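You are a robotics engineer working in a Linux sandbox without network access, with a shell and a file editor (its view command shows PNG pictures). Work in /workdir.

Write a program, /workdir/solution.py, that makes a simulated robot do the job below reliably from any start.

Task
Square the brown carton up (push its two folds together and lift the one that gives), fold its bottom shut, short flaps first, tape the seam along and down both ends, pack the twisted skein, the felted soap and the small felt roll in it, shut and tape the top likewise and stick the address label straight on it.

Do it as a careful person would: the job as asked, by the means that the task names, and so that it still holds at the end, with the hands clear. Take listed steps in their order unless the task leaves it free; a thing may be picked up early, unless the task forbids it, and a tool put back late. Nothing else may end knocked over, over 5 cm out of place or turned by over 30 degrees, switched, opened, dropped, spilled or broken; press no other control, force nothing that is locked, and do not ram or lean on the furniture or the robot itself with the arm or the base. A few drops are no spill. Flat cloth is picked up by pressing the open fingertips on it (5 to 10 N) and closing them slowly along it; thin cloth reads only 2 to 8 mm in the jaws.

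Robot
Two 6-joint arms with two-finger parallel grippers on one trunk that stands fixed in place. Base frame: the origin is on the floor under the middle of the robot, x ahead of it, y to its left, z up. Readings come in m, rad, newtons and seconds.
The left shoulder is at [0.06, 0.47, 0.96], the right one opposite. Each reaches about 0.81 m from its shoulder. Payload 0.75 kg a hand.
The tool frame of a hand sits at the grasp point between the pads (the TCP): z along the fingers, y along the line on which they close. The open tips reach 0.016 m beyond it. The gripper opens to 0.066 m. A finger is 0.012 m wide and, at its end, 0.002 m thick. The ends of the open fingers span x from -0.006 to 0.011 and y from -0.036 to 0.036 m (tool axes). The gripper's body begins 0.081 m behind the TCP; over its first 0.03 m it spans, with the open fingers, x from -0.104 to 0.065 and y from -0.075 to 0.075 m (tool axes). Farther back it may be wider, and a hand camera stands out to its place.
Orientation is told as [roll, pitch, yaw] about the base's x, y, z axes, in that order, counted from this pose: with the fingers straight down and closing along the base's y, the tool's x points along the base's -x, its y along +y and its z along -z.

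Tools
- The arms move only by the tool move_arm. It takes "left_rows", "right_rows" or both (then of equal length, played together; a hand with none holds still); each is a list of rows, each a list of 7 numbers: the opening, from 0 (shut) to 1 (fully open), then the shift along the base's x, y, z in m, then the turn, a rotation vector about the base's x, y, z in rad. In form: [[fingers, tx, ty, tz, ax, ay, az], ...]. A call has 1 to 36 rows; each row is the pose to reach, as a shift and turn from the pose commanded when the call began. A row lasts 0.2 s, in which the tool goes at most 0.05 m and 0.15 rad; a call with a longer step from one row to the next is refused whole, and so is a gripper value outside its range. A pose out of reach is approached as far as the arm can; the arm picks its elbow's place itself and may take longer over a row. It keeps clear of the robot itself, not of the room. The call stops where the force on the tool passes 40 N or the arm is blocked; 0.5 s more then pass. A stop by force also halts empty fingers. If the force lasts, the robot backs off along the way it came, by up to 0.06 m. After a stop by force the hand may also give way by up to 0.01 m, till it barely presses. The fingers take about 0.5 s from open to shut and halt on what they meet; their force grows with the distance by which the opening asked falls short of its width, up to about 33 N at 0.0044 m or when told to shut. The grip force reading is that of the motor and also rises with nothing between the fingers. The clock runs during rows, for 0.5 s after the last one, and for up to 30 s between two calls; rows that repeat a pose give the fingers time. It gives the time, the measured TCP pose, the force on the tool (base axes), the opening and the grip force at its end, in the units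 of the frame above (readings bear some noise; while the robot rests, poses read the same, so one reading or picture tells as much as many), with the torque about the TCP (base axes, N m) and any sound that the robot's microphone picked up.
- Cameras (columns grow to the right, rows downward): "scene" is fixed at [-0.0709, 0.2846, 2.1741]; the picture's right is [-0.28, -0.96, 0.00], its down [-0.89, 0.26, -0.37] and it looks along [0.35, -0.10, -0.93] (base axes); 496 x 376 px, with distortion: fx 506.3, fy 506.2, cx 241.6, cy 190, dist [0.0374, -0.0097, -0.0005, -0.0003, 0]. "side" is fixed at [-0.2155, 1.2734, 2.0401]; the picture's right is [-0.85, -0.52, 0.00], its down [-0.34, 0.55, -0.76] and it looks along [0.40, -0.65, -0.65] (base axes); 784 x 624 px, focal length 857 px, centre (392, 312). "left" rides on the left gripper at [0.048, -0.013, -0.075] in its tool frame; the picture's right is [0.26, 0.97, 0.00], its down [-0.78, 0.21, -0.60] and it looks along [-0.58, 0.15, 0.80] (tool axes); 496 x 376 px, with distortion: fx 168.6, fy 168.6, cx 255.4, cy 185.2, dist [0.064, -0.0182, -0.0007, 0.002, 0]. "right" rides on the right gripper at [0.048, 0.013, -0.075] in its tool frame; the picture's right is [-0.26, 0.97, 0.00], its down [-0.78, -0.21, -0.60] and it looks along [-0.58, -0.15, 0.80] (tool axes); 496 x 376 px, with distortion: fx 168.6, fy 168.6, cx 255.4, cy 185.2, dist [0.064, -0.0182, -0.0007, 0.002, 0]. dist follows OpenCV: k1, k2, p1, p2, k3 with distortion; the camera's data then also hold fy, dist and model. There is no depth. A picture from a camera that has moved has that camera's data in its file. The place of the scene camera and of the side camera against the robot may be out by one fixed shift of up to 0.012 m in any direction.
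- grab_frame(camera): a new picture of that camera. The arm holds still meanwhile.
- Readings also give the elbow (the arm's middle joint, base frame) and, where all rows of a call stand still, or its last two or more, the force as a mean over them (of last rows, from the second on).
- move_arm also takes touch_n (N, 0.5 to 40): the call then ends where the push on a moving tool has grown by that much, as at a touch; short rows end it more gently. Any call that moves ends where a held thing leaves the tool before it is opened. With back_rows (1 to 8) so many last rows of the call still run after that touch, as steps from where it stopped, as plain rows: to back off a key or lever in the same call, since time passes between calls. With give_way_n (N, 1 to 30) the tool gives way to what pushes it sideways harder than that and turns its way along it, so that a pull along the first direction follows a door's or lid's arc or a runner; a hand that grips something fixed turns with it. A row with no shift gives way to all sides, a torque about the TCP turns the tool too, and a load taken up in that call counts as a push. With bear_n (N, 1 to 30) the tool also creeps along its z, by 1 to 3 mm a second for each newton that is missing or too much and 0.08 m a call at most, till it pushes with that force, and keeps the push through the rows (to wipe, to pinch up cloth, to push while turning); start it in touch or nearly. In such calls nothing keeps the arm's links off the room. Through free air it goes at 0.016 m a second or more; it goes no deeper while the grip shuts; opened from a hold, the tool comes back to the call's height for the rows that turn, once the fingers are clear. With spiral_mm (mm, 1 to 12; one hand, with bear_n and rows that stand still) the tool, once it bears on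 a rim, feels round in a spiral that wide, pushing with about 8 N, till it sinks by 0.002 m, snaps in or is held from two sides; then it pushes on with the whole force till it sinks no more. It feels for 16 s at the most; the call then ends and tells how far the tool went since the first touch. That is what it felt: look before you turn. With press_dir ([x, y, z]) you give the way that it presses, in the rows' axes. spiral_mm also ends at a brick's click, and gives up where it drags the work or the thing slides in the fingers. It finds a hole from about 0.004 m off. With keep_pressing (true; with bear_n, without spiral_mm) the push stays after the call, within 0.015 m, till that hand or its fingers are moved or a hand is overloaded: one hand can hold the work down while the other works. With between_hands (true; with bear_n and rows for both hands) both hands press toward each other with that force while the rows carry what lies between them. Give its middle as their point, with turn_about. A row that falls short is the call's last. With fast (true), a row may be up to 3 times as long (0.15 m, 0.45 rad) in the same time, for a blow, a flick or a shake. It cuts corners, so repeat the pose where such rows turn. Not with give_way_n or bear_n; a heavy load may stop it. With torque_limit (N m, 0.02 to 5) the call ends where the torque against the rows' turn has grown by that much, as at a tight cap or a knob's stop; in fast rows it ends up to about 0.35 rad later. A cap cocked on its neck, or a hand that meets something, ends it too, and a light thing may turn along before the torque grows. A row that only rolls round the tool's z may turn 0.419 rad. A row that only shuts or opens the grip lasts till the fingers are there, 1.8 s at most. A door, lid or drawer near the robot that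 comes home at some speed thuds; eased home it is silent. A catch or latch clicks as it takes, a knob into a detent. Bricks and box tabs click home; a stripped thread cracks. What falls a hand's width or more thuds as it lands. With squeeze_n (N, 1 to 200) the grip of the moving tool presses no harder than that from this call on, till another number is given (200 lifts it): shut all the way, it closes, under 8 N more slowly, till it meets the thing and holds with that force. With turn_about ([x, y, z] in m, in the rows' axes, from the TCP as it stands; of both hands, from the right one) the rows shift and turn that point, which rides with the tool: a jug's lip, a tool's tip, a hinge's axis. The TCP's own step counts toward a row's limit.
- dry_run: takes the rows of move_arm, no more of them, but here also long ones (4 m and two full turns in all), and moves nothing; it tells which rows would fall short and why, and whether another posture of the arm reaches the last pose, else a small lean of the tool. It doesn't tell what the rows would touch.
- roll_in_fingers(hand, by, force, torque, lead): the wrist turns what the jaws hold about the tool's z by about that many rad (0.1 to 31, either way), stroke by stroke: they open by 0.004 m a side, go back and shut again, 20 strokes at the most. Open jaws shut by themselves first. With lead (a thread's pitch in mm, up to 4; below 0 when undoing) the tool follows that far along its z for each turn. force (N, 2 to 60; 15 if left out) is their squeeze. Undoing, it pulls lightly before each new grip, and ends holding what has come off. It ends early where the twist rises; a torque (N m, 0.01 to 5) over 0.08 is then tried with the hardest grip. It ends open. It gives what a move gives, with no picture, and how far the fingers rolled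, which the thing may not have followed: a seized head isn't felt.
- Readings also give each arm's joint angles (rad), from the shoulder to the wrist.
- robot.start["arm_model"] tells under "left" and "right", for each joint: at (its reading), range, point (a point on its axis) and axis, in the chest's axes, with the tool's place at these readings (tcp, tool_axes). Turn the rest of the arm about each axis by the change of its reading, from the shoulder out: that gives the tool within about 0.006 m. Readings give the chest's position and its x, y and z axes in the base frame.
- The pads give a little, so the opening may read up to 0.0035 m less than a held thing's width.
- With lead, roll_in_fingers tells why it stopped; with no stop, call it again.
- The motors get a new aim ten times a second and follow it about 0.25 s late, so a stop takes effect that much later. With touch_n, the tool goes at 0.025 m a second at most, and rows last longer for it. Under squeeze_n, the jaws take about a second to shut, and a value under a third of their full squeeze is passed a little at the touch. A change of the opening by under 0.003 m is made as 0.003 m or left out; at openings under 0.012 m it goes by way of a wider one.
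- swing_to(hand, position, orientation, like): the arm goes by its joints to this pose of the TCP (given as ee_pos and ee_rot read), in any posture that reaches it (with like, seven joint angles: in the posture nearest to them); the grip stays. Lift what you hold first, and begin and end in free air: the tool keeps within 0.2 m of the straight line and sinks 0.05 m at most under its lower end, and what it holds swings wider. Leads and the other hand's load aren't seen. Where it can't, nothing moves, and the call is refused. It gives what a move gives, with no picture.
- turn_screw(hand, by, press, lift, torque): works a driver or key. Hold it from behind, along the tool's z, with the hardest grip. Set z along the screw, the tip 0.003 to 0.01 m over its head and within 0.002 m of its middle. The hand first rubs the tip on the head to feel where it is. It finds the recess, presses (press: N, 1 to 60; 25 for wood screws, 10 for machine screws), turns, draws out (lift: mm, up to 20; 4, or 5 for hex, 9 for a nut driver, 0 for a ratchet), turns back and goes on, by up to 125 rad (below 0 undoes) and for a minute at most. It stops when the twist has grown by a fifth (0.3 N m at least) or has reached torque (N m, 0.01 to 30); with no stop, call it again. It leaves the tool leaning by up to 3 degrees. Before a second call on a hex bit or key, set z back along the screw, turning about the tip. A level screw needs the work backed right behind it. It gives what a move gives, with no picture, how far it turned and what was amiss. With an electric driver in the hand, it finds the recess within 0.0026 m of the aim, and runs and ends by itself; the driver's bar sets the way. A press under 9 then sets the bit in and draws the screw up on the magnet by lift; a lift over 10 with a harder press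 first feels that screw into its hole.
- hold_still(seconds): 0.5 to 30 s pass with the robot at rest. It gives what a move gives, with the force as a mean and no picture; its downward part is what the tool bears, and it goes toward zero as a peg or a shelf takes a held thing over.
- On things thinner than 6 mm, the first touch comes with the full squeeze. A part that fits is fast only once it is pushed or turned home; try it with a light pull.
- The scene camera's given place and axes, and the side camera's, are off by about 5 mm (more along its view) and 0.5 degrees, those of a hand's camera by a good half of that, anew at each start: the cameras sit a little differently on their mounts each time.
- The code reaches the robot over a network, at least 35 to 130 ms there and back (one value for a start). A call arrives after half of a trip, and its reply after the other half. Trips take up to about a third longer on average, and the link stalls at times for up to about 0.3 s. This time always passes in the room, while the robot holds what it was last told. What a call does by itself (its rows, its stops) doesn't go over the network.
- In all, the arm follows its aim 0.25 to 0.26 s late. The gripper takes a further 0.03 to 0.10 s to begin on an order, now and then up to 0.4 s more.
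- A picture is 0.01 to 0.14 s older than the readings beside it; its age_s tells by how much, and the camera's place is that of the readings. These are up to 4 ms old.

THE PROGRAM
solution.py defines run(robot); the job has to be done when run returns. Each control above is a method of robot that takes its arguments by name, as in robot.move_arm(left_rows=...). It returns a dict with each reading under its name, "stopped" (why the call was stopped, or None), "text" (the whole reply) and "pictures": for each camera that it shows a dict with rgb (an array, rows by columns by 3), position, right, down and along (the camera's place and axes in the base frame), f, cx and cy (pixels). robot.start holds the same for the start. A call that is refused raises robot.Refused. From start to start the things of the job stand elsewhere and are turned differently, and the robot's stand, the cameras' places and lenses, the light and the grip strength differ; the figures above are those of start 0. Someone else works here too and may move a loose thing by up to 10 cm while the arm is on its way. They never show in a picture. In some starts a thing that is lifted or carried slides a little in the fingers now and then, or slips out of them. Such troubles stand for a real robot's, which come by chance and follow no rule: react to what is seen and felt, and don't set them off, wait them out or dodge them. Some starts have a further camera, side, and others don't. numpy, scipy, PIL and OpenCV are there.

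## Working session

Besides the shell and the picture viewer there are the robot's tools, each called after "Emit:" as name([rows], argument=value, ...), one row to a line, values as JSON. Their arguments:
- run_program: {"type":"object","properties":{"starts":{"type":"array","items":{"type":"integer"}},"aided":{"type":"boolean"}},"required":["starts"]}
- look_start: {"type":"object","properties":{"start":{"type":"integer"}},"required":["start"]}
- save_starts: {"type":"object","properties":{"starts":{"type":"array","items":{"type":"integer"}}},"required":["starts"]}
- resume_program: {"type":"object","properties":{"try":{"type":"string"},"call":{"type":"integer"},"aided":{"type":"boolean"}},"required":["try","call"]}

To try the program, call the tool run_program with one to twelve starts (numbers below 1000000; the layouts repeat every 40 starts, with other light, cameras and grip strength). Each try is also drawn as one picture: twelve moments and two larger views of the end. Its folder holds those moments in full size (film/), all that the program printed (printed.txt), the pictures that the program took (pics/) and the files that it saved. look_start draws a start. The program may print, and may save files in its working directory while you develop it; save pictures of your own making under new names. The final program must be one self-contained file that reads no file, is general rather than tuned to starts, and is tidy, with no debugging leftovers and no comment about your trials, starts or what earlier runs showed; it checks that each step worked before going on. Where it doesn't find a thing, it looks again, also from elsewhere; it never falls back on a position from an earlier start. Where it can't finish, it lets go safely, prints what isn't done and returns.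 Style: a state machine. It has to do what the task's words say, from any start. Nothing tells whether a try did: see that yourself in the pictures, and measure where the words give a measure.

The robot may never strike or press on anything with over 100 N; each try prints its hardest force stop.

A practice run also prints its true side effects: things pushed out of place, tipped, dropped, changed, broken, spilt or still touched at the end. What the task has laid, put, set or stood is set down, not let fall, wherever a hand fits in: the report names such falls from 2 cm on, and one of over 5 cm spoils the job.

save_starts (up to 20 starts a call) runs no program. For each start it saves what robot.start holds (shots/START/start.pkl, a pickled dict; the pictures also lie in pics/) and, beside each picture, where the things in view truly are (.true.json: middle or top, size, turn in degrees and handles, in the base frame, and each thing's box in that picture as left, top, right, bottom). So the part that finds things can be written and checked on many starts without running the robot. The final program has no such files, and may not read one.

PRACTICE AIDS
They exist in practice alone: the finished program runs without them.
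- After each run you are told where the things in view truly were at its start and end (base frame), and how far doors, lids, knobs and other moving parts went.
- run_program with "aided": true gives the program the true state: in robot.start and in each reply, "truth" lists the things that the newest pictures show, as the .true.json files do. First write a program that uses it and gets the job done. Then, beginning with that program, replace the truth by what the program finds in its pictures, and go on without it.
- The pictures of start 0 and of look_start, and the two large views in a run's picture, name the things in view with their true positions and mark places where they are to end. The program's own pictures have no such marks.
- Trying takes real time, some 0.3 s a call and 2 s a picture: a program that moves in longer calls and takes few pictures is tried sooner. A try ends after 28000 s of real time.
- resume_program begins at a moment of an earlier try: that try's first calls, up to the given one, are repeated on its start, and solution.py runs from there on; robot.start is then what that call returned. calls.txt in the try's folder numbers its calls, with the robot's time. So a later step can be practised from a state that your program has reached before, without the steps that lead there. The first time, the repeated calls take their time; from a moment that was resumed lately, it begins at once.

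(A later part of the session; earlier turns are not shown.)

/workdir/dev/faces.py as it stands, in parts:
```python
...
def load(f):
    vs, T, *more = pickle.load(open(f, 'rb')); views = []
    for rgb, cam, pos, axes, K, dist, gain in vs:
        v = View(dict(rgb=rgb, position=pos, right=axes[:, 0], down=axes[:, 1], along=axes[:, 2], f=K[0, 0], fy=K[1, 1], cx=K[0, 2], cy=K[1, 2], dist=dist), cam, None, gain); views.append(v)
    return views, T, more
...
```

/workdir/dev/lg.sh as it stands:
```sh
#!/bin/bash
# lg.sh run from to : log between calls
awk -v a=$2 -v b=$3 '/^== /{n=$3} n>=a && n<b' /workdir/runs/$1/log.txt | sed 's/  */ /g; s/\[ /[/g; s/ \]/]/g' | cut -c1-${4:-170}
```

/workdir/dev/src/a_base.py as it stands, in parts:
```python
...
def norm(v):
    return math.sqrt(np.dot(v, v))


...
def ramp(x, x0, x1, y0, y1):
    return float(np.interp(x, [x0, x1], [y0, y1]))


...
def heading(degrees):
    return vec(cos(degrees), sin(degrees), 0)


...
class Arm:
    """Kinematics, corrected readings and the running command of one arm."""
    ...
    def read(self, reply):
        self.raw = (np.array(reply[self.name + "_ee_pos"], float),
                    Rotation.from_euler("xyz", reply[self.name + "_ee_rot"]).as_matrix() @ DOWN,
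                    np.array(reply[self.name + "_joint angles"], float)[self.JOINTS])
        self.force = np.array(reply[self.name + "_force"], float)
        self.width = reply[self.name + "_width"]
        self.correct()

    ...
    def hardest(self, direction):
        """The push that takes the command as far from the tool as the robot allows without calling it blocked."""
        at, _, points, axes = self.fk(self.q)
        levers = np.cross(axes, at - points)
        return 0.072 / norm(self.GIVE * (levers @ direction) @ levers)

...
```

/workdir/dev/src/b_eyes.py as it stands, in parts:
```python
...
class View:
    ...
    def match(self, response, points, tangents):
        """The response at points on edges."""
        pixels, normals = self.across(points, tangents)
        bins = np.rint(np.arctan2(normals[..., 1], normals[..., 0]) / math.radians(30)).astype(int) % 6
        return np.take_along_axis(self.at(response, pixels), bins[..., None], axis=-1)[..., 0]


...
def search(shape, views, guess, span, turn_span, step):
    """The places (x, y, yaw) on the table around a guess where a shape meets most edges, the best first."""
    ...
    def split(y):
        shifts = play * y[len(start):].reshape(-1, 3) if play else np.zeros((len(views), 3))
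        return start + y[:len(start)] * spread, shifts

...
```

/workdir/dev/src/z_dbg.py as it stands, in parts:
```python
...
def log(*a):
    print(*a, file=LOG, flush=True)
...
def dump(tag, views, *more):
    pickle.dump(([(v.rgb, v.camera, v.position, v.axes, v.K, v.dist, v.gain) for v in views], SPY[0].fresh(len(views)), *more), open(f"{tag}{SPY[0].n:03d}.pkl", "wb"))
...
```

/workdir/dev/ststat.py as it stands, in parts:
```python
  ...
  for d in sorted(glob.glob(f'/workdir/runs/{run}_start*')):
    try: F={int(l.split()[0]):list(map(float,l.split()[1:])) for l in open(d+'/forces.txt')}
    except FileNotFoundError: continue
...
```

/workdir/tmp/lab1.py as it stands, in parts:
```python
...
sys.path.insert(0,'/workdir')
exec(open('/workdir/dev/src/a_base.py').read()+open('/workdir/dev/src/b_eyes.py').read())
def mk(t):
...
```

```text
truly, at the end (base frame, m): brown carton middle [0.37, -0.054, 0.792], turned 153.0 degrees; twisted skein middle [0.357, -0.024, 0.766], turned -27.0 degrees; brown carton inside top [0.402, 0.01, 0.748], turned 153.0 degrees; felted soap middle [0.398, 0.053, 0.762], turned 150.0 degrees; small felt roll middle [0.368, 0.015, 0.766], turned -29.0 degrees; address label middle [0.395, -0.012, 0.845], turned 62.0 degrees; brown carton front top flap middle [0.386, -0.022, 0.843], turned to 90.3 degrees (shut 90.0, open 0.0); brown carton right top flap middle [0.337, 0.044, 0.839], turned to 90.0 degrees (shut 90.0, open 0.0); brown carton back top flap middle [0.414, 0.044, 0.843], turned to 90.3 degrees (shut 90.0, open 0.0); brown carton left top flap middle [0.463, -0.022, 0.839], turned to 90.0 degrees (shut 90.0, open 0.0); brown carton back wall middle [0.43, 0.076, 0.792], turned to 92.0 degrees (shut 90.0, open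 0.0); brown carton right wall middle [0.305, 0.059, 0.792], turned to 88.0 degrees (shut 90.0, open 0.0); brown carton left wall middle [0.495, -0.037, 0.792], turned to 88.0 degrees (shut 90.0, open 0.0); leaflet middle [0.618, 0.208, 0.887], turned -91.0 degrees; brown carton front bottom flap middle [0.386, -0.022, 0.742], turned to 90.0 degrees (shut 90.0, open 0.0); brown carton back bottom flap middle [0.414, 0.044, 0.742], turned to 90.0 degrees (shut 90.0, open 0.0)
truly, parts that move: brown carton back bottom flap turns from 90 (shut) to 0 (open) degrees: 0 at the start, 0 to 90.4 on the way, 90 at the end; brown carton back wall turns from 90 (shut) to 0 (open) degrees: 178 at the start, 45 to 178 on the way, 92 at the end; brown carton back top flap turns from 90 (shut) to 0 (open) degrees: 0 at the start, -36.3 to 90.3 on the way, 90.3 at the end; brown carton front bottom flap turns from 90 (shut) to 0 (open) degrees: 0 at the start, -4.5 to 90.5 on the way, 90 at the end; brown carton left bottom flap turns from 90 (shut) to 0 (open) degrees: 0 at the start, -1.7 to 104.6 on the way, 89.7 at the end; brown carton left wall turns from 90 (shut) to 0 (open) degrees: 2 at the start, 2 to 135 on the way, 88 at the end; brown carton front top flap turns from 90 (shut) to 0 (open) degrees: 0 at the start, -38.5 to 90.4 on the way, 90.3 at the end; brown carton left top flap turns from 90 (shut) to 0 (open) degrees: 0 at the start, -0.3 to 159.9 on the way, 90 at the end
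  FIT 138 bot 0.363 0.013 -26 sh-3 q0.69 -4,1,-6@95/90 -3,2,-13@10/1 -4,1,-6@65/62 -5,1,1@-10/0
  FIT 142 bot 0.363 0.020 -27 sh-3 q0.77 -4,6,-6@89/90 -1,8,-13@5/1 -3,10,-6@64/62 -6,8,1@-15/0
survey@0 make_room@31 clear@31 make_room@44 slide@44 inspect_lying@50 make_room@54 square@54 inspect_lying@73 stand_up@77 short@91 crease_far@110 near@124 right@151 left@160 take_gun@167 right_gun@175 tape@178 put_gun@217 check_tape@222 tip_over@230 set_upright@244 spread@258 pick@270 stow@284 pick@297 stow@319 pick@333 stow@347 pick@359 gather@365 short@377 crease_far@402 near@415 right@438 left@444 take_gun@451 right_gun@459 tape@462 put_gun@502 check_tape@507 take_label@519 stick_label@531 press_label@549 -> done
```

```bash
cd /workdir && dev/lg.sh 169_start167 31 52 200 | sed 's/ w0.0[0-9]*//g'; echo; dev/lg.sh 169_start167 179 180 200 | sed 's/ w0.0[0-9]*//g' | tail -12; cat dev/sqstat.py
```

```text
== make_room 31
== square 31
 [32 54s travel:554] l [0.314 0.217 0.833] e[-2 2 3] r0 F[-4 4 1] r [0.445 -0.162 0.832] e[-2 -3 2] r0 F[-6 -3 2]
 flat [0.358 0.094 -70.675] 0.81 ([0.365, 0.09, 0.742], -71.0)
 flat [0.359 0.092 -70.895] 0.80 ([0.365, 0.09, 0.742], -71.0)
 [36 56s square:1554] l [0.316 0.216 0.754] e[1 1 -1] r0 F[1 -1 4] r [0.446 -0.16 0.754] e[-1 -1 -1] r0 F[1 0 2]
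 [37 58s square:1556] l [0.316 0.216 0.737] e[0 1 3] r0 F[-3 4 18] r [0.444 -0.16 0.74] e[-2 -2 6] r1 F[-16 -12 21]
 [38 59s square:1559] l [0.315 0.217 0.739] e[-1 1 -1] r0 F[3 -4 -6] r [0.445 -0.16 0.74] e[-1 -1 -5] r1 F[6 4 -3]
 [39 60s creep:440] l [0.319 0.211 0.74] e[2 0 0] r0 F[-3 4 2] r [0.445 -0.153 0.742] e[0 1 -2] r1 F[-3 -2 1]
 [40 61s creep:440] l [0.32 0.208 0.74] e[1 1 0] r0 F[-4 4 3] r [0.442 -0.149 0.743] e[-2 1 -2] r1 F[-1 -1 0]
 [41 62s creep:440] l [0.323 0.203 0.741] e[2 0 1] r0 F[-4 4 2] r [0.442 -0.146 0.744] e[0 0 0] r0 F[-3 -3 -1]
 [42 63s creep:440] l [0.324 0.199 0.74] e[2 1 0] r0 F[-3 5 2] r [0.441 -0.141 0.746] e[0 1 2] r0 F[-5 -3 1]
 [43 63s square:1561] l [0.324 0.195 0.741] e[2 -1 0] r0 F[-4 5 1] r [0.44 -0.135 0.747] e[0 5 2] r1 F[-6 -5 1]
 [44 65s square:1563] l [0.326 0.195 0.742] e[1 -1 2] r1 F[-12 24 3] r [0.441 -0.135 0.747] e[1 1 1] r0 F[2 -21 1]
 [45 69s square:1565] l [0.327 0.183 0.746] e[2 -12 5] r2 F[4 -4 -5] r [0.407 -0.085 0.818] e[-26 32 1] r4 F[0 0 -5]
 [46 71s square:1567] l [0.327 0.185 0.746] e[2 -10 5] r2 F[-3 4 1] r [0.422 -0.112 0.759] e[-17 23 3] r3 F[-1 -1 3]
 [47 74s square:1568] l [0.313 0.223 0.832] e[0 -1 -3] r1 F[0 -1 -4] r [0.437 -0.151 0.848] e[1 -1 -1] r0 F[1 1 -5]
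== inspect_lying 47
 [48 78s travel:554] l [0.274 0.181 0.91] e[1 -1 2] r0 F[5 -5 -2] r [0.273 -0.131 0.908] e[0 1 1] r0 F[3 5 -1]
 flat [0.362 0.082 -71.54] 0.79 ([0.369, 0.079, 0.742], -72.0)
 flat [0.362 0.081 -72.655] 0.80 ([0.369, 0.079, 0.742], -72.0)
== make_room 51
== square 51
 [52 83s travel:554] l [0.325 0.204 0.829] e[1 1 -1] r1 F[-4 3 2] r [0.442 -0.173 0.831] e[0 2 2] r0 F[-7 -4 1]
 flat [0.363 0.082 -71.659] 0.80 ([0.369, 0.079, 0.742], -72.0)
 flat [0.364 0.08 -71.554] 0.80 ([0.369, 0.079, 0.742], -72.0)
 [56 85s square:1554] l [0.323 0.204 0.755] e[0 1 0] r1 F[1 -1 3] r [0.441 -0.174 0.756] e[0 1 1] r0 F[-1 -1 3]
 [57 86s square:1556] l [0.322 0.204 0.738] e[-1 1 4] r0 F[-3 4 14] r [0.442 -0.172 0.74] e[1 3 6] r1 F[-6 -3 13]
 [58 88s square:1559] l [0.321 0.206 0.738] e[-3 3 -3] r1 F[2 -2 -4] r [0.439 -0.174 0.74] e[-2 1 -5] r1 F[6 3 -4]
 [59 89s creep:440] l [0.325 0.2 0.74] e[0 1 -1] r0 F[-4 3 2] r [0.44 -0.172 0.742] e[0 -1 -3] r0 F[-2 -1 -1]
 [60 90s creep:440] l [0.326 0.195 0.74] e[0 1 0] r0 F[-4 4 2] r [0.438 -0.167 0.743] e[0 -1 -2] r0 F[2 2 -4]
 [61 90s creep:440] l [0.328 0.191 0.74] e[1 1 0] r0 F[-3 5 2] r [0.437 -0.162 0.744] e[-1 0 0] r0 F[-1 -1 -4]
 [62 92s creep:440] l [0.329 0.187 0.741] e[0 1 0] r0 F[-3 4 1] r [0.434 -0.159 0.745] e[-2 -1 0] r1 F[-2 -2 0]
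 [63 92s square:1561] l [0.329 0.183 0.742] e[0 -1 2] r0 F[-5 5 2] r [0.432 -0.153 0.746] e[-3 3 1] r1 F[-3 -4 0]
 STOP 64 in row 8 (right hand): the arm was blocked (hand on something outside); the comman
 TROUBLE stopped in row 8 (right hand): the arm was blocked (hand on something outside); the commanded pose is now the measured one
 [64 95s square:1563] l [0.331 0.182 0.743] e[0 0 0] r0 F[0 -1 0] r [0.432 -0.154 0.746] e[0 0 0] r0 F[-4 -3 -1]
 ^ raised in square:1563

 [184 254s square:1554] l [0.338 0.218 0.756] e[-1 0 1] r0 F[1 -1 2] r [0.422 -0.169 0.757] e[0 0 2] r0 F[1 0 2]
 [185 255s square:1556] l [0.338 0.219 0.737] e[-1 1 3] r0 F[-4 5 18] r [0.423 -0.168 0.74] e[1 2 6] r0 F[-4 -4 14]
 [186 257s square:1559] l [0.338 0.219 0.738] e[-2 1 -2] r0 F[1 -1 -4] r [0.422 -0.169 0.741] e[0 0 -4] r0 F[6 4 -5]
 [187 258s creep:440] l [0.343 0.214 0.741] e[2 1 1] r0 F[-4 3 1] r [0.421 -0.166 0.743] e[0 -1 -1] r0 F[-4 -3 1]
 [188 258s creep:440] l [0.343 0.211 0.74] e[1 1 -1] r0 F[-4 3 1] r [0.421 -0.16 0.746] e[1 1 1] r0 F[-5 -4 2]
 [189 259s creep:440] l [0.344 0.205 0.74] e[2 0 0] r0 F[-4 4 2] r [0.419 -0.156 0.746] e[0 0 1] r0 F[-5 -4 2]
 [190 260s creep:440] l [0.345 0.2 0.74] e[1 0 0] r0 F[-3 4 2] r [0.42 -0.151 0.745] e[1 0 1] r0 F[-6 -4 1]
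 [191 261s square:1561] l [0.345 0.196 0.741] e[1 -2 1] r0 F[-6 5 3] r [0.417 -0.147 0.745] e[-1 3 1] r1 F[-3 -4 3]
 STOP 192 in row 9 (right hand): the arm was blocked (hand on something outside); the comman
 TROUBLE stopped in row 9 (right hand): the arm was blocked (hand on something outside); the commanded pose is now the measured one
 [192 264s square:1563] l [0.348 0.195 0.742] e[0 0 0] r0 F[0 -1 0] r [0.419 -0.148 0.745] e[0 0 0] r0 F[-3 -3 -1]
 ^ raised in square:1563
import glob, re, sys, numpy as np
for d in sorted(sum((glob.glob(f"/workdir/runs/{r}_start*") for r in sys.argv[1:]), [])):
    for part in open(d + "/log.txt").read().split("== ")[1:]:
        if not part.startswith("square"): continue
        L = [[np.array(v.split(), float) for v in re.findall(r"\[([-\d. ]+)\]", l)] for l in part.split("\n") if re.search(r"square:\d+\] l.* r \[", l)]
        if len(L) < 6: continue
        yaw = (re.findall(r"flat \[ *\S+ +\S+ +([-\d.]+)", part) or [0])[-1]
        z = lambda i, k: f"{(L[i][k][2] - 0.74) * 1000:.0f}"
        sp = lambda i: np.linalg.norm(L[i][0] - L[i][3]) * 1000
        print(d.split("/")[-1].replace("start", ""), f"{float(yaw):.0f} L", z(1, 0), z(4, 0), "R", z(1, 3), z(2, 3), z(3, 3), z(4, 3), f"span {sp(4):.0f} d{sp(4) - sp(5):.0f}")
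```

```bash
cd /workdir && cat > dev/sq2.py <<'E'
import glob, re, sys, pickle, numpy as np
exec(open('/workdir/dev/src/a_base.py').read())
start=pickle.load(open(sorted(glob.glob('/workdir/shots/*/start.pkl'))[0],'rb'))
A={s:Arm(s,start) for s in('left','right')}
rows=[]
for d in sorted(sum((glob.glob(f"/workdir/runs/{r}_start*") for r in range(int(sys.argv[1]),200)), [])):
    try: T=open(d + "/log.txt").read(); F={int(l.split()[0]):np.array(l.split()[1:],float) for l in open(d+'/forces.txt')}
    except FileNotFoundError: continue
    k=0
    for part in T.split("== ")[1:]:
        if not part.startswith("square"): continue
        k+=1
        lines=[l for l in part.split("\n") if re.search(r"square:\d+\] l.* r \[", l)]
        L = [[np.array(v.split(), float) for v in re.findall(r"\[([-\d. ]+)\]", l)] for l in lines]
        if len(L) < 5: continue
        n=int(re.match(r' \[(\d+)',lines[4])[1])
        yaw = float((re.findall(r"flat \[ *\S+ +\S+ +([-\d.]+)", part) or [0])[-1]); e=heading(yaw)
        if not yaw: continue
        A['left'].q=F[n][:7][Arm.JOINTS]; A['right'].q=F[n][13:20][Arm.JOINTS]
        force=min(19*ramp(k,1,4,1,1.4),A['left'].hardest(e),A['right'].hardest(e))
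        off=0.072*force/A['right'].hardest(e); offl=0.072*force/A['left'].hardest(e)
        z = lambda i, k: round((L[i][k][2] - 0.74) * 1000)
        sp = lambda i: np.linalg.norm(L[i][0] - L[i][3]) * 1000
        res='BLOCK' if 'blocked' in part else 'ok' if 4<sp(4)-sp(5)<30 else 'SLIP'
        rows.append((res,d.split("/")[-1].replace("start", ""),k,round(yaw),round(force),round(off*1000),round(offl*1000),'L',z(1,0),z(4,0),'R',z(1,3),z(3,3),z(4,3),'Fz',L[4][5][2],'Fe',round(L[4][5]@e),'span',round(sp(4)),'x',L[4][3][0],L[4][3][1]))
pickle.dump(rows,open('/workdir/tmp/sq.pkl','wb'))
for r in rows:
    if r[0]!='ok' or r[2]>1: print(*r)
ok=[r for r in rows if r[0]=='ok']; print(len(ok))
for name,i in (('yaw',3),('off',5),('offl',6),('L0',8),('L',9),('R0',11),('R3',12),('R',13),('Fz',15),('Fe',17),('span',19)): print(name,np.percentile([r[i] for r in ok],[0,10,25,50,75,90,100]))
E
python3 dev/sq2.py 125
```

```text
SLIP 137_40 1 -83 19 65 45 L -2 3 R 2 6 3 Fz -3.0 Fe 12 span 347 x 0.445 -0.122
SLIP 137_40 2 -84 22 70 49 L -3 2 R 2 4 2 Fz -3.0 Fe 14 span 347 x 0.433 -0.119
ok 137_40 3 -85 23 72 51 L -2 2 R 2 5 5 Fz 0.0 Fe 14 span 348 x 0.427 -0.116
BLOCK 138_79 1 -59 15 72 22 L -2 1 R -1 1 2 Fz -1.0 Fe 1 span 354 x 0.516 -0.141
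BLOCK 138_79 2 -59 15 72 22 L -2 1 R -2 1 2 Fz 0.0 Fe 0 span 353 x 0.513 -0.142
BLOCK 138_79 3 -60 15 72 22 L -2 2 R -2 -1 -1 Fz 0.0 Fe 0 span 353 x 0.515 -0.143
BLOCK 138_79 4 -60 15 72 22 L -2 3 R 1 4 3 Fz 1.0 Fe 0 span 353 x 0.514 -0.145
BLOCK 138_79 5 -60 15 72 23 L -2 2 R -1 0 1 Fz 0.0 Fe 0 span 354 x 0.511 -0.148
BLOCK 138_93 1 -74 16 72 30 L -3 0 R 1 5 6 Fz 0.0 Fe -3 span 353 x 0.48 -0.088
BLOCK 138_93 2 -74 17 72 31 L -3 0 R 1 5 6 Fz 0.0 Fe -2 span 353 x 0.475 -0.09
BLOCK 138_93 3 -75 17 72 32 L -3 0 R 1 4 2 Fz 0.0 Fe -2 span 353 x 0.466 -0.094
BLOCK 138_93 4 -76 18 72 33 L -3 1 R 1 5 5 Fz -1.0 Fe -3 span 353 x 0.465 -0.094
BLOCK 138_93 5 -76 18 72 34 L -3 1 R 1 3 2 Fz 0.0 Fe -1 span 354 x 0.462 -0.097
BLOCK 138_93 6 -77 18 72 34 L -3 0 R 1 5 5 Fz -1.0 Fe -3 span 353 x 0.462 -0.098
BLOCK 138_93 7 -77 18 72 35 L -3 2 R 1 4 4 Fz 0.0 Fe 1 span 354 x 0.461 -0.1
SLIP 140_79 1 -59 15 72 22 L -3 1 R -2 0 0 Fz -4.0 Fe 14 span 352 x 0.514 -0.14
SLIP 140_79 2 -59 15 72 22 L -2 1 R -2 -1 -1 Fz -4.0 Fe 14 span 353 x 0.507 -0.137
ok 140_79 3 -60 15 72 22 L -2 2 R -2 3 3 Fz -4.0 Fe 14 span 352 x 0.504 -0.13
SLIP 140_80 1 -83 19 65 44 L -3 1 R 2 5 4 Fz -4.0 Fe 14 span 350 x 0.446 -0.126
ok 140_80 2 -84 22 72 50 L -3 1 R 2 6 7 Fz 2.0 Fe 21 span 351 x 0.442 -0.126
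SLIP 144_95 1 -79 19 59 40 L -3 1 R -2 6 5 Fz -4.0 Fe 14 span 347 x 0.435 -0.187
ok 144_95 2 -79 22 63 45 L -3 2 R -1 5 4 Fz -4.0 Fe 18 span 347 x 0.43 -0.205
SLIP 145_112 1 -95 19 42 51 L -4 -1 R -2 5 6 Fz 2.0 Fe 20 span 348 x 0.381 -0.14
ok 145_112 2 -94 22 42 49 L -5 0 R -2 3 5 Fz 2.0 Fe 24 span 348 x 0.35 -0.148
SLIP 150_125 1 -76 19 72 31 L -6 -1 R 1 7 7 Fz 1.0 Fe 22 span 351 x 0.434 -0.076
ok 150_125 2 -76 20 72 33 L -6 -2 R 0 6 5 Fz -3.0 Fe 15 span 352 x 0.435 -0.094
SLIP 153_132 1 -91 19 43 47 L -3 1 R -2 4 4 Fz 2.0 Fe 21 span 351 x 0.392 -0.158
ok 153_132 2 -91 22 44 46 L -4 -1 R -2 3 4 Fz 2.0 Fe 25 span 351 x 0.367 -0.157
SLIP 153_136 1 -79 19 54 34 L -7 -2 R -3 3 4 Fz 0.0 Fe 19 span 350 x 0.415 -0.164
ok 153_136 2 -79 22 60 39 L -7 -1 R -3 3 2 Fz 1.0 Fe 26 span 351 x 0.416 -0.183
SLIP 157_149 1 -88 19 51 37 L -4 -1 R -1 5 6 Fz 1.0 Fe 22 span 350 x 0.391 -0.09
ok 157_149 2 -86 22 58 42 L -5 -1 R -2 3 4 Fz 2.0 Fe 25 span 349 x 0.396 -0.117
SLIP 157_152 1 -96 19 41 51 L -5 -1 R -2 5 5 Fz 1.0 Fe 24 span 349 x 0.379 -0.138
ok 157_152 2 -92 22 49 54 L -5 -2 R -2 4 5 Fz 2.0 Fe 24 span 348 x 0.385 -0.159
SLIP 157_155 1 -92 19 48 40 L -2 0 R 1 7 8 Fz -2.0 Fe 18 span 353 x 0.384 -0.092
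ok 157_155 2 -87 22 54 44 L -2 1 R 1 7 7 Fz -2.0 Fe 17 span 353 x 0.386 -0.13
SLIP 169_167 1 -71 19 70 31 L -3 2 R 0 7 7 Fz 1.0 Fe 20 span 349 x 0.441 -0.135
BLOCK 169_167 2 -72 21 72 35 L -2 3 R 0 6 6 Fz -1.0 Fe 2 span 351 x 0.432 -0.154
BLOCK 169_167 3 -73 21 72 35 L -3 3 R 0 5 5 Fz -1.0 Fe 3 span 350 x 0.434 -0.149
BLOCK 169_167 4 -74 21 72 35 L -3 2 R 0 7 8 Fz 0.0 Fe 2 span 350 x 0.431 -0.146
BLOCK 169_167 5 -74 21 72 36 L -3 2 R 0 6 6 Fz 0.0 Fe 2 span 350 x 0.429 -0.144
BLOCK 169_167 6 -75 22 72 38 L -3 2 R 0 5 3 Fz 0.0 Fe 2 span 350 x 0.422 -0.143
BLOCK 169_167 7 -76 22 72 39 L -3 2 R 0 5 5 Fz 1.0 Fe 2 span 351 x 0.421 -0.146
BLOCK 169_167 8 -77 23 72 41 L -3 2 R 0 5 5 Fz -1.0 Fe 2 span 350 x 0.419 -0.148
SLIP 169_171 1 -84 19 64 38 L -3 3 R 3 9 21 Fz 2.0 Fe 7 span 264 x 0.39 0.008
ok 169_171 2 -86 22 70 47 L -4 1 R 0 5 4 Fz -1.0 Fe 15 span 354 x 0.429 -0.079
SLIP 169_173 1 -74 16 72 30 L -3 2 R 1 6 3 Fz -2.0 Fe 14 span 353 x 0.48 -0.086
ok 169_173 2 -75 17 72 31 L -3 1 R 1 7 7 Fz -3.0 Fe 14 span 352 x 0.474 -0.082
116
yaw [-112.  -95.  -90.  -88.  -81.  -77.  -60.]
off [29.   42.   48.75 58.   66.   72.   72.  ]
offl [22.  35.  37.  43.5 50.  53.  65. ]
L0 [-7. -5. -4. -3. -3. -2. -1.]
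L [-4. -1. -1.  0.  1.  2.  3.]
R0 [-5.  -2.5 -2.  -1.   0.   1.   3. ]
R3 [-1.  2.  3.  4.  5.  6.  9.]
R [ 0.   3.   4.   4.5  6.   7.  10. ]
Fz [-6. -2.  0.  1.  2.  3.  3.]
Fe [13.  15.  18.  21.  23.  24.5 27. ]
span [346. 348. 350. 352. 353. 354. 356.]
```

```bash
cd /workdir && sed -n 300,470p dev/src/c_job.py
```

```text
        return vec(x, min(np.arange(-0.08, 0.12, 0.005), key=cost), yaw)

    def taping_berth(self):
        """With the seam across the right arm, the gun reaches both of its ends."""
        place = self.berth(ramp(self.front, 0.33, 0.38, -27, -35), ramp(self.front, 0.29, 0.37, 0.015, -0.01),
                           0.385 if self.carton.pose == "upright" else 0.36, 0.028)
        return level(place, azimuth(place - self.R.shoulder) - ramp(self.R.range_to(place), 0.62, 0.65, 84, 87.5))

    @property
    def astray(self):
        return apart(self.carton.numbers, self.taping_berth()) > 0.035 + 0.01 * self.visits["shove"]

    @property
    def packing_y(self):
        """The farther off the table is, the nearer to the left arm the carton is packed."""
        return ramp(self.front, 0.28, 0.38, 0.04, 0.09)

    def packing_berth(self):
        return self.berth(np.clip(self.carton.yaw, -20, 10), self.packing_y)

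    def crowding(self, place, fingers=True):
        """How much the flat carton would run into other things at this place."""
        balls = sprawl(place, fingers)
        return overlap(balls, self.solid["gun"]) + 0.5 * overlap(balls, [b for name in ITEMS for b in self.solid[name]])

    def hindrance(self, name, place):
        """How much a thing to pack would be in the way at this place: of squaring, or of the hand beside the open carton."""
        return overlap(sprawl(self.goal), footprint(name, place)) + max(0.0, self.packing_y + 0.21 - place[1])

    def make_room(self):
        """Choose where both hands get at the flat carton's folds, and name what has to be done first.

        A tape gun that keeps the carton too far from the right arm is moved aside by less than it may be out of place.
        """
        def cost(place):
            left, right = (level(place) + along * heading(place[2]) for along in (-0.12, 0.26))
            return (10 * self.crowding(place) + 3 * max(0.0, abs(place[0] - x - 0.01) - 0.02) + max(0.0, abs(place[1] - 0.12) - 0.04)
                    + 4 * max(0.0, self.R.range_to(right) - 0.58) + 0.004 * max(0.0, abs(place[2] + 86) - 8)
                    + 0.05 * max(0.0, place[2] + 25 - azimuth(left - self.L.shoulder))
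                    + 0.3 * apart(place, self.flat) + 5 * self.crowding((place + self.flat) / 2, False))

        if not self.visits["drag_gun"] and self.R.range_to(self.taping_berth()) > 0.645:
            self.homes["gun"] = self.places["gun"] - 0.03 * Y, []
            return "drag_gun"
        x = max(0.37, self.front + 0.07)
        best = min((vec(x + dx, self.flat[1] + dy, yaw) for dx in (-0.015, 0, 0.02, 0.04)
                    for dy in np.arange(-0.1, 0.061, 0.01) for yaw in range(-102, -69, 6)), key=cost)
        stays = cost(self.flat) < cost(best) + 0.07 * (1 + self.visits["slide"])
        self.goal = self.flat if stays else best
        if self.visits["clear"] < 5 and any(self.hindrance(name, self.places[name]) > 0.004 for name in ITEMS):
            return "clear"
        return "square" if stays else "slide"

    def clear(self):
        """Lay the thing that is most in the way aside."""
        L, name = self.L, max(ITEMS, key=lambda name: self.hindrance(name, self.places[name]))
        others = [b for other in ITEMS if other != name for b in self.solid[other]]

        def dislike(place):
            spots = [(k * SIZES[name][0], 0) for k in (-0.4, 0.4)] + [(0, -0.022), (0, 0.022)]
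            room = np.array([(*(level(place, TABLE + 0.019) + rot(Z, place[2]) @ vec(x, y, 0)), 0.04) for x, y in spots])
            return 60 * (overlap(room, others) + self.hindrance(name, place - 0.025 * Y)) + apart(place, self.places[name])

        def down(*place):
            return [(level(place, L.aim[0][2] + z), rot(Z, place[2] - azimuth(-L.aim[1][:, 0])) @ L.aim[1]) for z in (0.06, 0.025, 0)]

        if self.grasp(name):
            leftmost = max(0.39, *(self.places[other][1] for other in ITEMS))
            places = [vec(x, y, yaw) for x in np.arange(max(0.31, self.front + 0.08), self.front + 0.26, 0.02)
                      for y in np.arange(leftmost, 0.25, -0.015) for yaw in (-25, 0, 25)]
            place = self.hands.choose(L, [(dislike(place), *place) for place in places], down)[0]
            self.taken(L, name, vec(*place), down(*place))
            self.go({L: (L.aim[0] + 0.06 * Z,)}, step=0.015)
            self.put_back(L)
        return "make_room"

    def slide(self):
        """Drag the flat carton to its goal under the fingertips; to turn it takes both hands."""
        start, goal = self.flat, self.goal

        def drag(along, toward, tilt):
            R, places = lean(toward, tilt), [start + (goal - start) * k for k in (0, 0.5, 1)]
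            way = [tip_at(level(p, TABLE + 0.007) + along * heading(p[2]), rot(Z, p[2] - start[2]) @ R, 1,
                          4 * units(level(p - start, 0)) - 6 * Z) for p in places]
            return [(way[0][0] + (0.06 + SHORT * sin(self.opening)) * Z, R, 1, NONE)] + way + [(way[-1][0] + 0.1 * Z, way[-1][1], 1, NONE)]

        def options(arm, *alongs):
            return {arm: [(5 * abs(along - 0.07) + 0.02 * tilt, along, azimuth(level(start) + along * heading(start[2]) - arm.shoulder), tilt)
                          for along in alongs or (-0.03, 0.02, 0.07, 0.12, 0.17) for tilt in (0, 6, 12)]}

        def cost(team):
            return sum(self.hands.choose(arm, team[arm], drag)[2] for arm in team) + 0.2 * abs(goal[2] - start[2]) * (len(team) == 1)

        team = min(options(self.L), options(self.R), {**options(self.L, -0.06), **options(self.R, 0.2)}, key=cost)
        ways = {arm: drag(*self.hands.enter(arm, team[arm], drag)) for arm in team}
        if self.lies_still():
            self.go({arm: way[1:-1] for arm, way in ways.items()}, step=0.01)
            self.go({arm: (arm.p + 0.08 * Z, None, None, NONE) for arm in team})
            self.flat = goal
        return "inspect_lying"

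    def square(self):
        """Push the two folds together, lift the right one, and bend the walls well over so that they spring back square."""
        L, R, yaw, ajar = self.L, self.R, self.flat[2], max(0.0, self.opening - 3)
        e, shift, effort = heading(yaw), np.clip(self.flat[1] - 0.05, 0.05, 0.12), ramp(self.visits["square"], 1, 4, 1, 1.4)
        left, right = level(self.flat) - 0.128 * e, level(self.flat) + 0.268 * e

        def arc(angle):
            return SHORT * ((cos(angle) - 1) * e + sin(angle) * Z)

        def both(up, inward=0.0, force=0.0):
            return {L: tip_at(left + inward * e + up * Z, lean(yaw, 4), 0.6, force * e),
                    R: tip_at(right - inward * e + up * Z, lean(yaw + 180, 14), 0, -force * e)}

        def lifted(angles, effort=1.0):
            ways = {L: [], R: []}
            for angle in angles:
                force = min(effort * np.interp(angle, [0, 10, 30, 60, 90], [19, 17, 10, 7, 6]), L.hardest(e), R.hardest(e))
                slide = ramp(angle, 30, 90, 0, 1)
                ways[L].append(tip_at(left + slide * (shift * e + 0.012 * Z), lean(yaw, ramp(angle, 14, 85, 4, 52)), None, force * e))
                ways[R].append(tip_at(right + slide * (shift * e - 0.025 * Z) + arc(angle), lean(yaw + 180, ramp(angle, 40, 90, 14, 0)), None, -force * e))
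            return ways

        def over(angle, force):
            return tip_at(top + 0.125 * (cos(angle) * e + (sin(angle) - 1) * Z),
                          lean(yaw + 160, ramp(angle, 100, 140, 0, 25), -20), None, force * (-4 * e - 10 * Z))

        self.hands.travel({arm: (p, axes, 1) for arm, (p, axes, *_) in both(0.09).items()})
        if not self.lies_still():
            return "inspect_lying"
        self.go(both(0.015), step=0.02, free=True)
        self.hands.settle(L, R, within=0.003)
        self.go(both(-0.006), step=0.005)
        left[2], right[2] = L.tip[2] + 0.0028, R.tip[2] + 0.005
        right += arc(ajar)
        self.go(both(0.0), step=0.005)
        self.hands.creep(both(0.0, 0.018), 4)
        self.go(both(0.0, 0.02, 2), step=0.005)
        left, right = L.tip, R.tip - arc(ajar)
        self.go(lifted([ajar], effort), step=0.005)
        span = norm(L.tip - R.tip)
        self.go(lifted([angle for angle in (2, 4, 6, 8, 10, 14, 18, 22, 26, 30) if angle > ajar], effort), step=0.006)
        if not ramp(ajar, 0, 22, 0.004, -0.002) < span - norm(L.tip - R.tip) < 0.03:
            self.go(lifted([20, 10, 4], 0.4), step=0.01)
            self.go({arm: [(arm.p + k * 0.02 * e + 0.005 * Z, None, None, NONE), (arm.p + k * 0.04 * e + 0.09 * Z,)]
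                     for arm, k in ((L, -1), (R, 1))})
            return "inspect_lying"
        self.go(lifted(range(40, 91, 10)), step=0.01)
        self.flat, self.opening, top = self.flat + shift * e, 84, R.tip - 0.004 * Z
        self.go({R: tip_at(top, R.aim[1], None, -5 * e - 10 * Z)}, step=0.005)
        self.go({L: [tip_at(L.tip + 0.05 * Z - 0.03 * e, L.aim[1], None, NONE), tip_at(left + 0.19 * Z - 0.1 * e, lean(yaw, 13))]})
        self.go({R: [over(angle, ramp(angle, 90, 120, 1, 0.3)) for angle in range(95, 151, 5)]}, step=0.01)
        self.go({R: [over(angle, 0) for angle in range(150, 99, -10)] + [(top + 0.06 * Z,), (top + 0.1 * Z + 0.02 * e,)]}, step=0.02)
        self.solid["carton"] = lying(self.flat, self.opening).blocks()
        return "inspect_lying"

    def flatten(self):
        """Press a carton that is only ajar flat again, to begin anew."""
        e, axes = heading(self.flat[2]), lean(self.flat[2] + 180, 10)
        way = [tip_at(level(self.flat, TABLE + 0.004) + (0.05 + SHORT * cos(angle)) * e + SHORT * sin(angle) * Z, axes, 1, -5 * Z)
               for angle in np.linspace(self.opening, 0, 8)]
        self.hands.travel({self.R: (way[0][0] + 0.04 * Z, axes, 1)})
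        self.go({self.R: way + [(way[-1][0] + 0.1 * Z, axes, 1, NONE)]}, step=0.015)
        self.opening = 8
        return "inspect_lying"

    # ------------------------------------------------------------ holding the carton by a flap

    def pinch(self, arm, flap, options, onward=lambda p, R, *more: []):
        """Take hold of a flap. Options: dislike, along, tilt, roll and what more the way onward needs. Gives that way."""
        def way(along, tilt, roll, *more):
```

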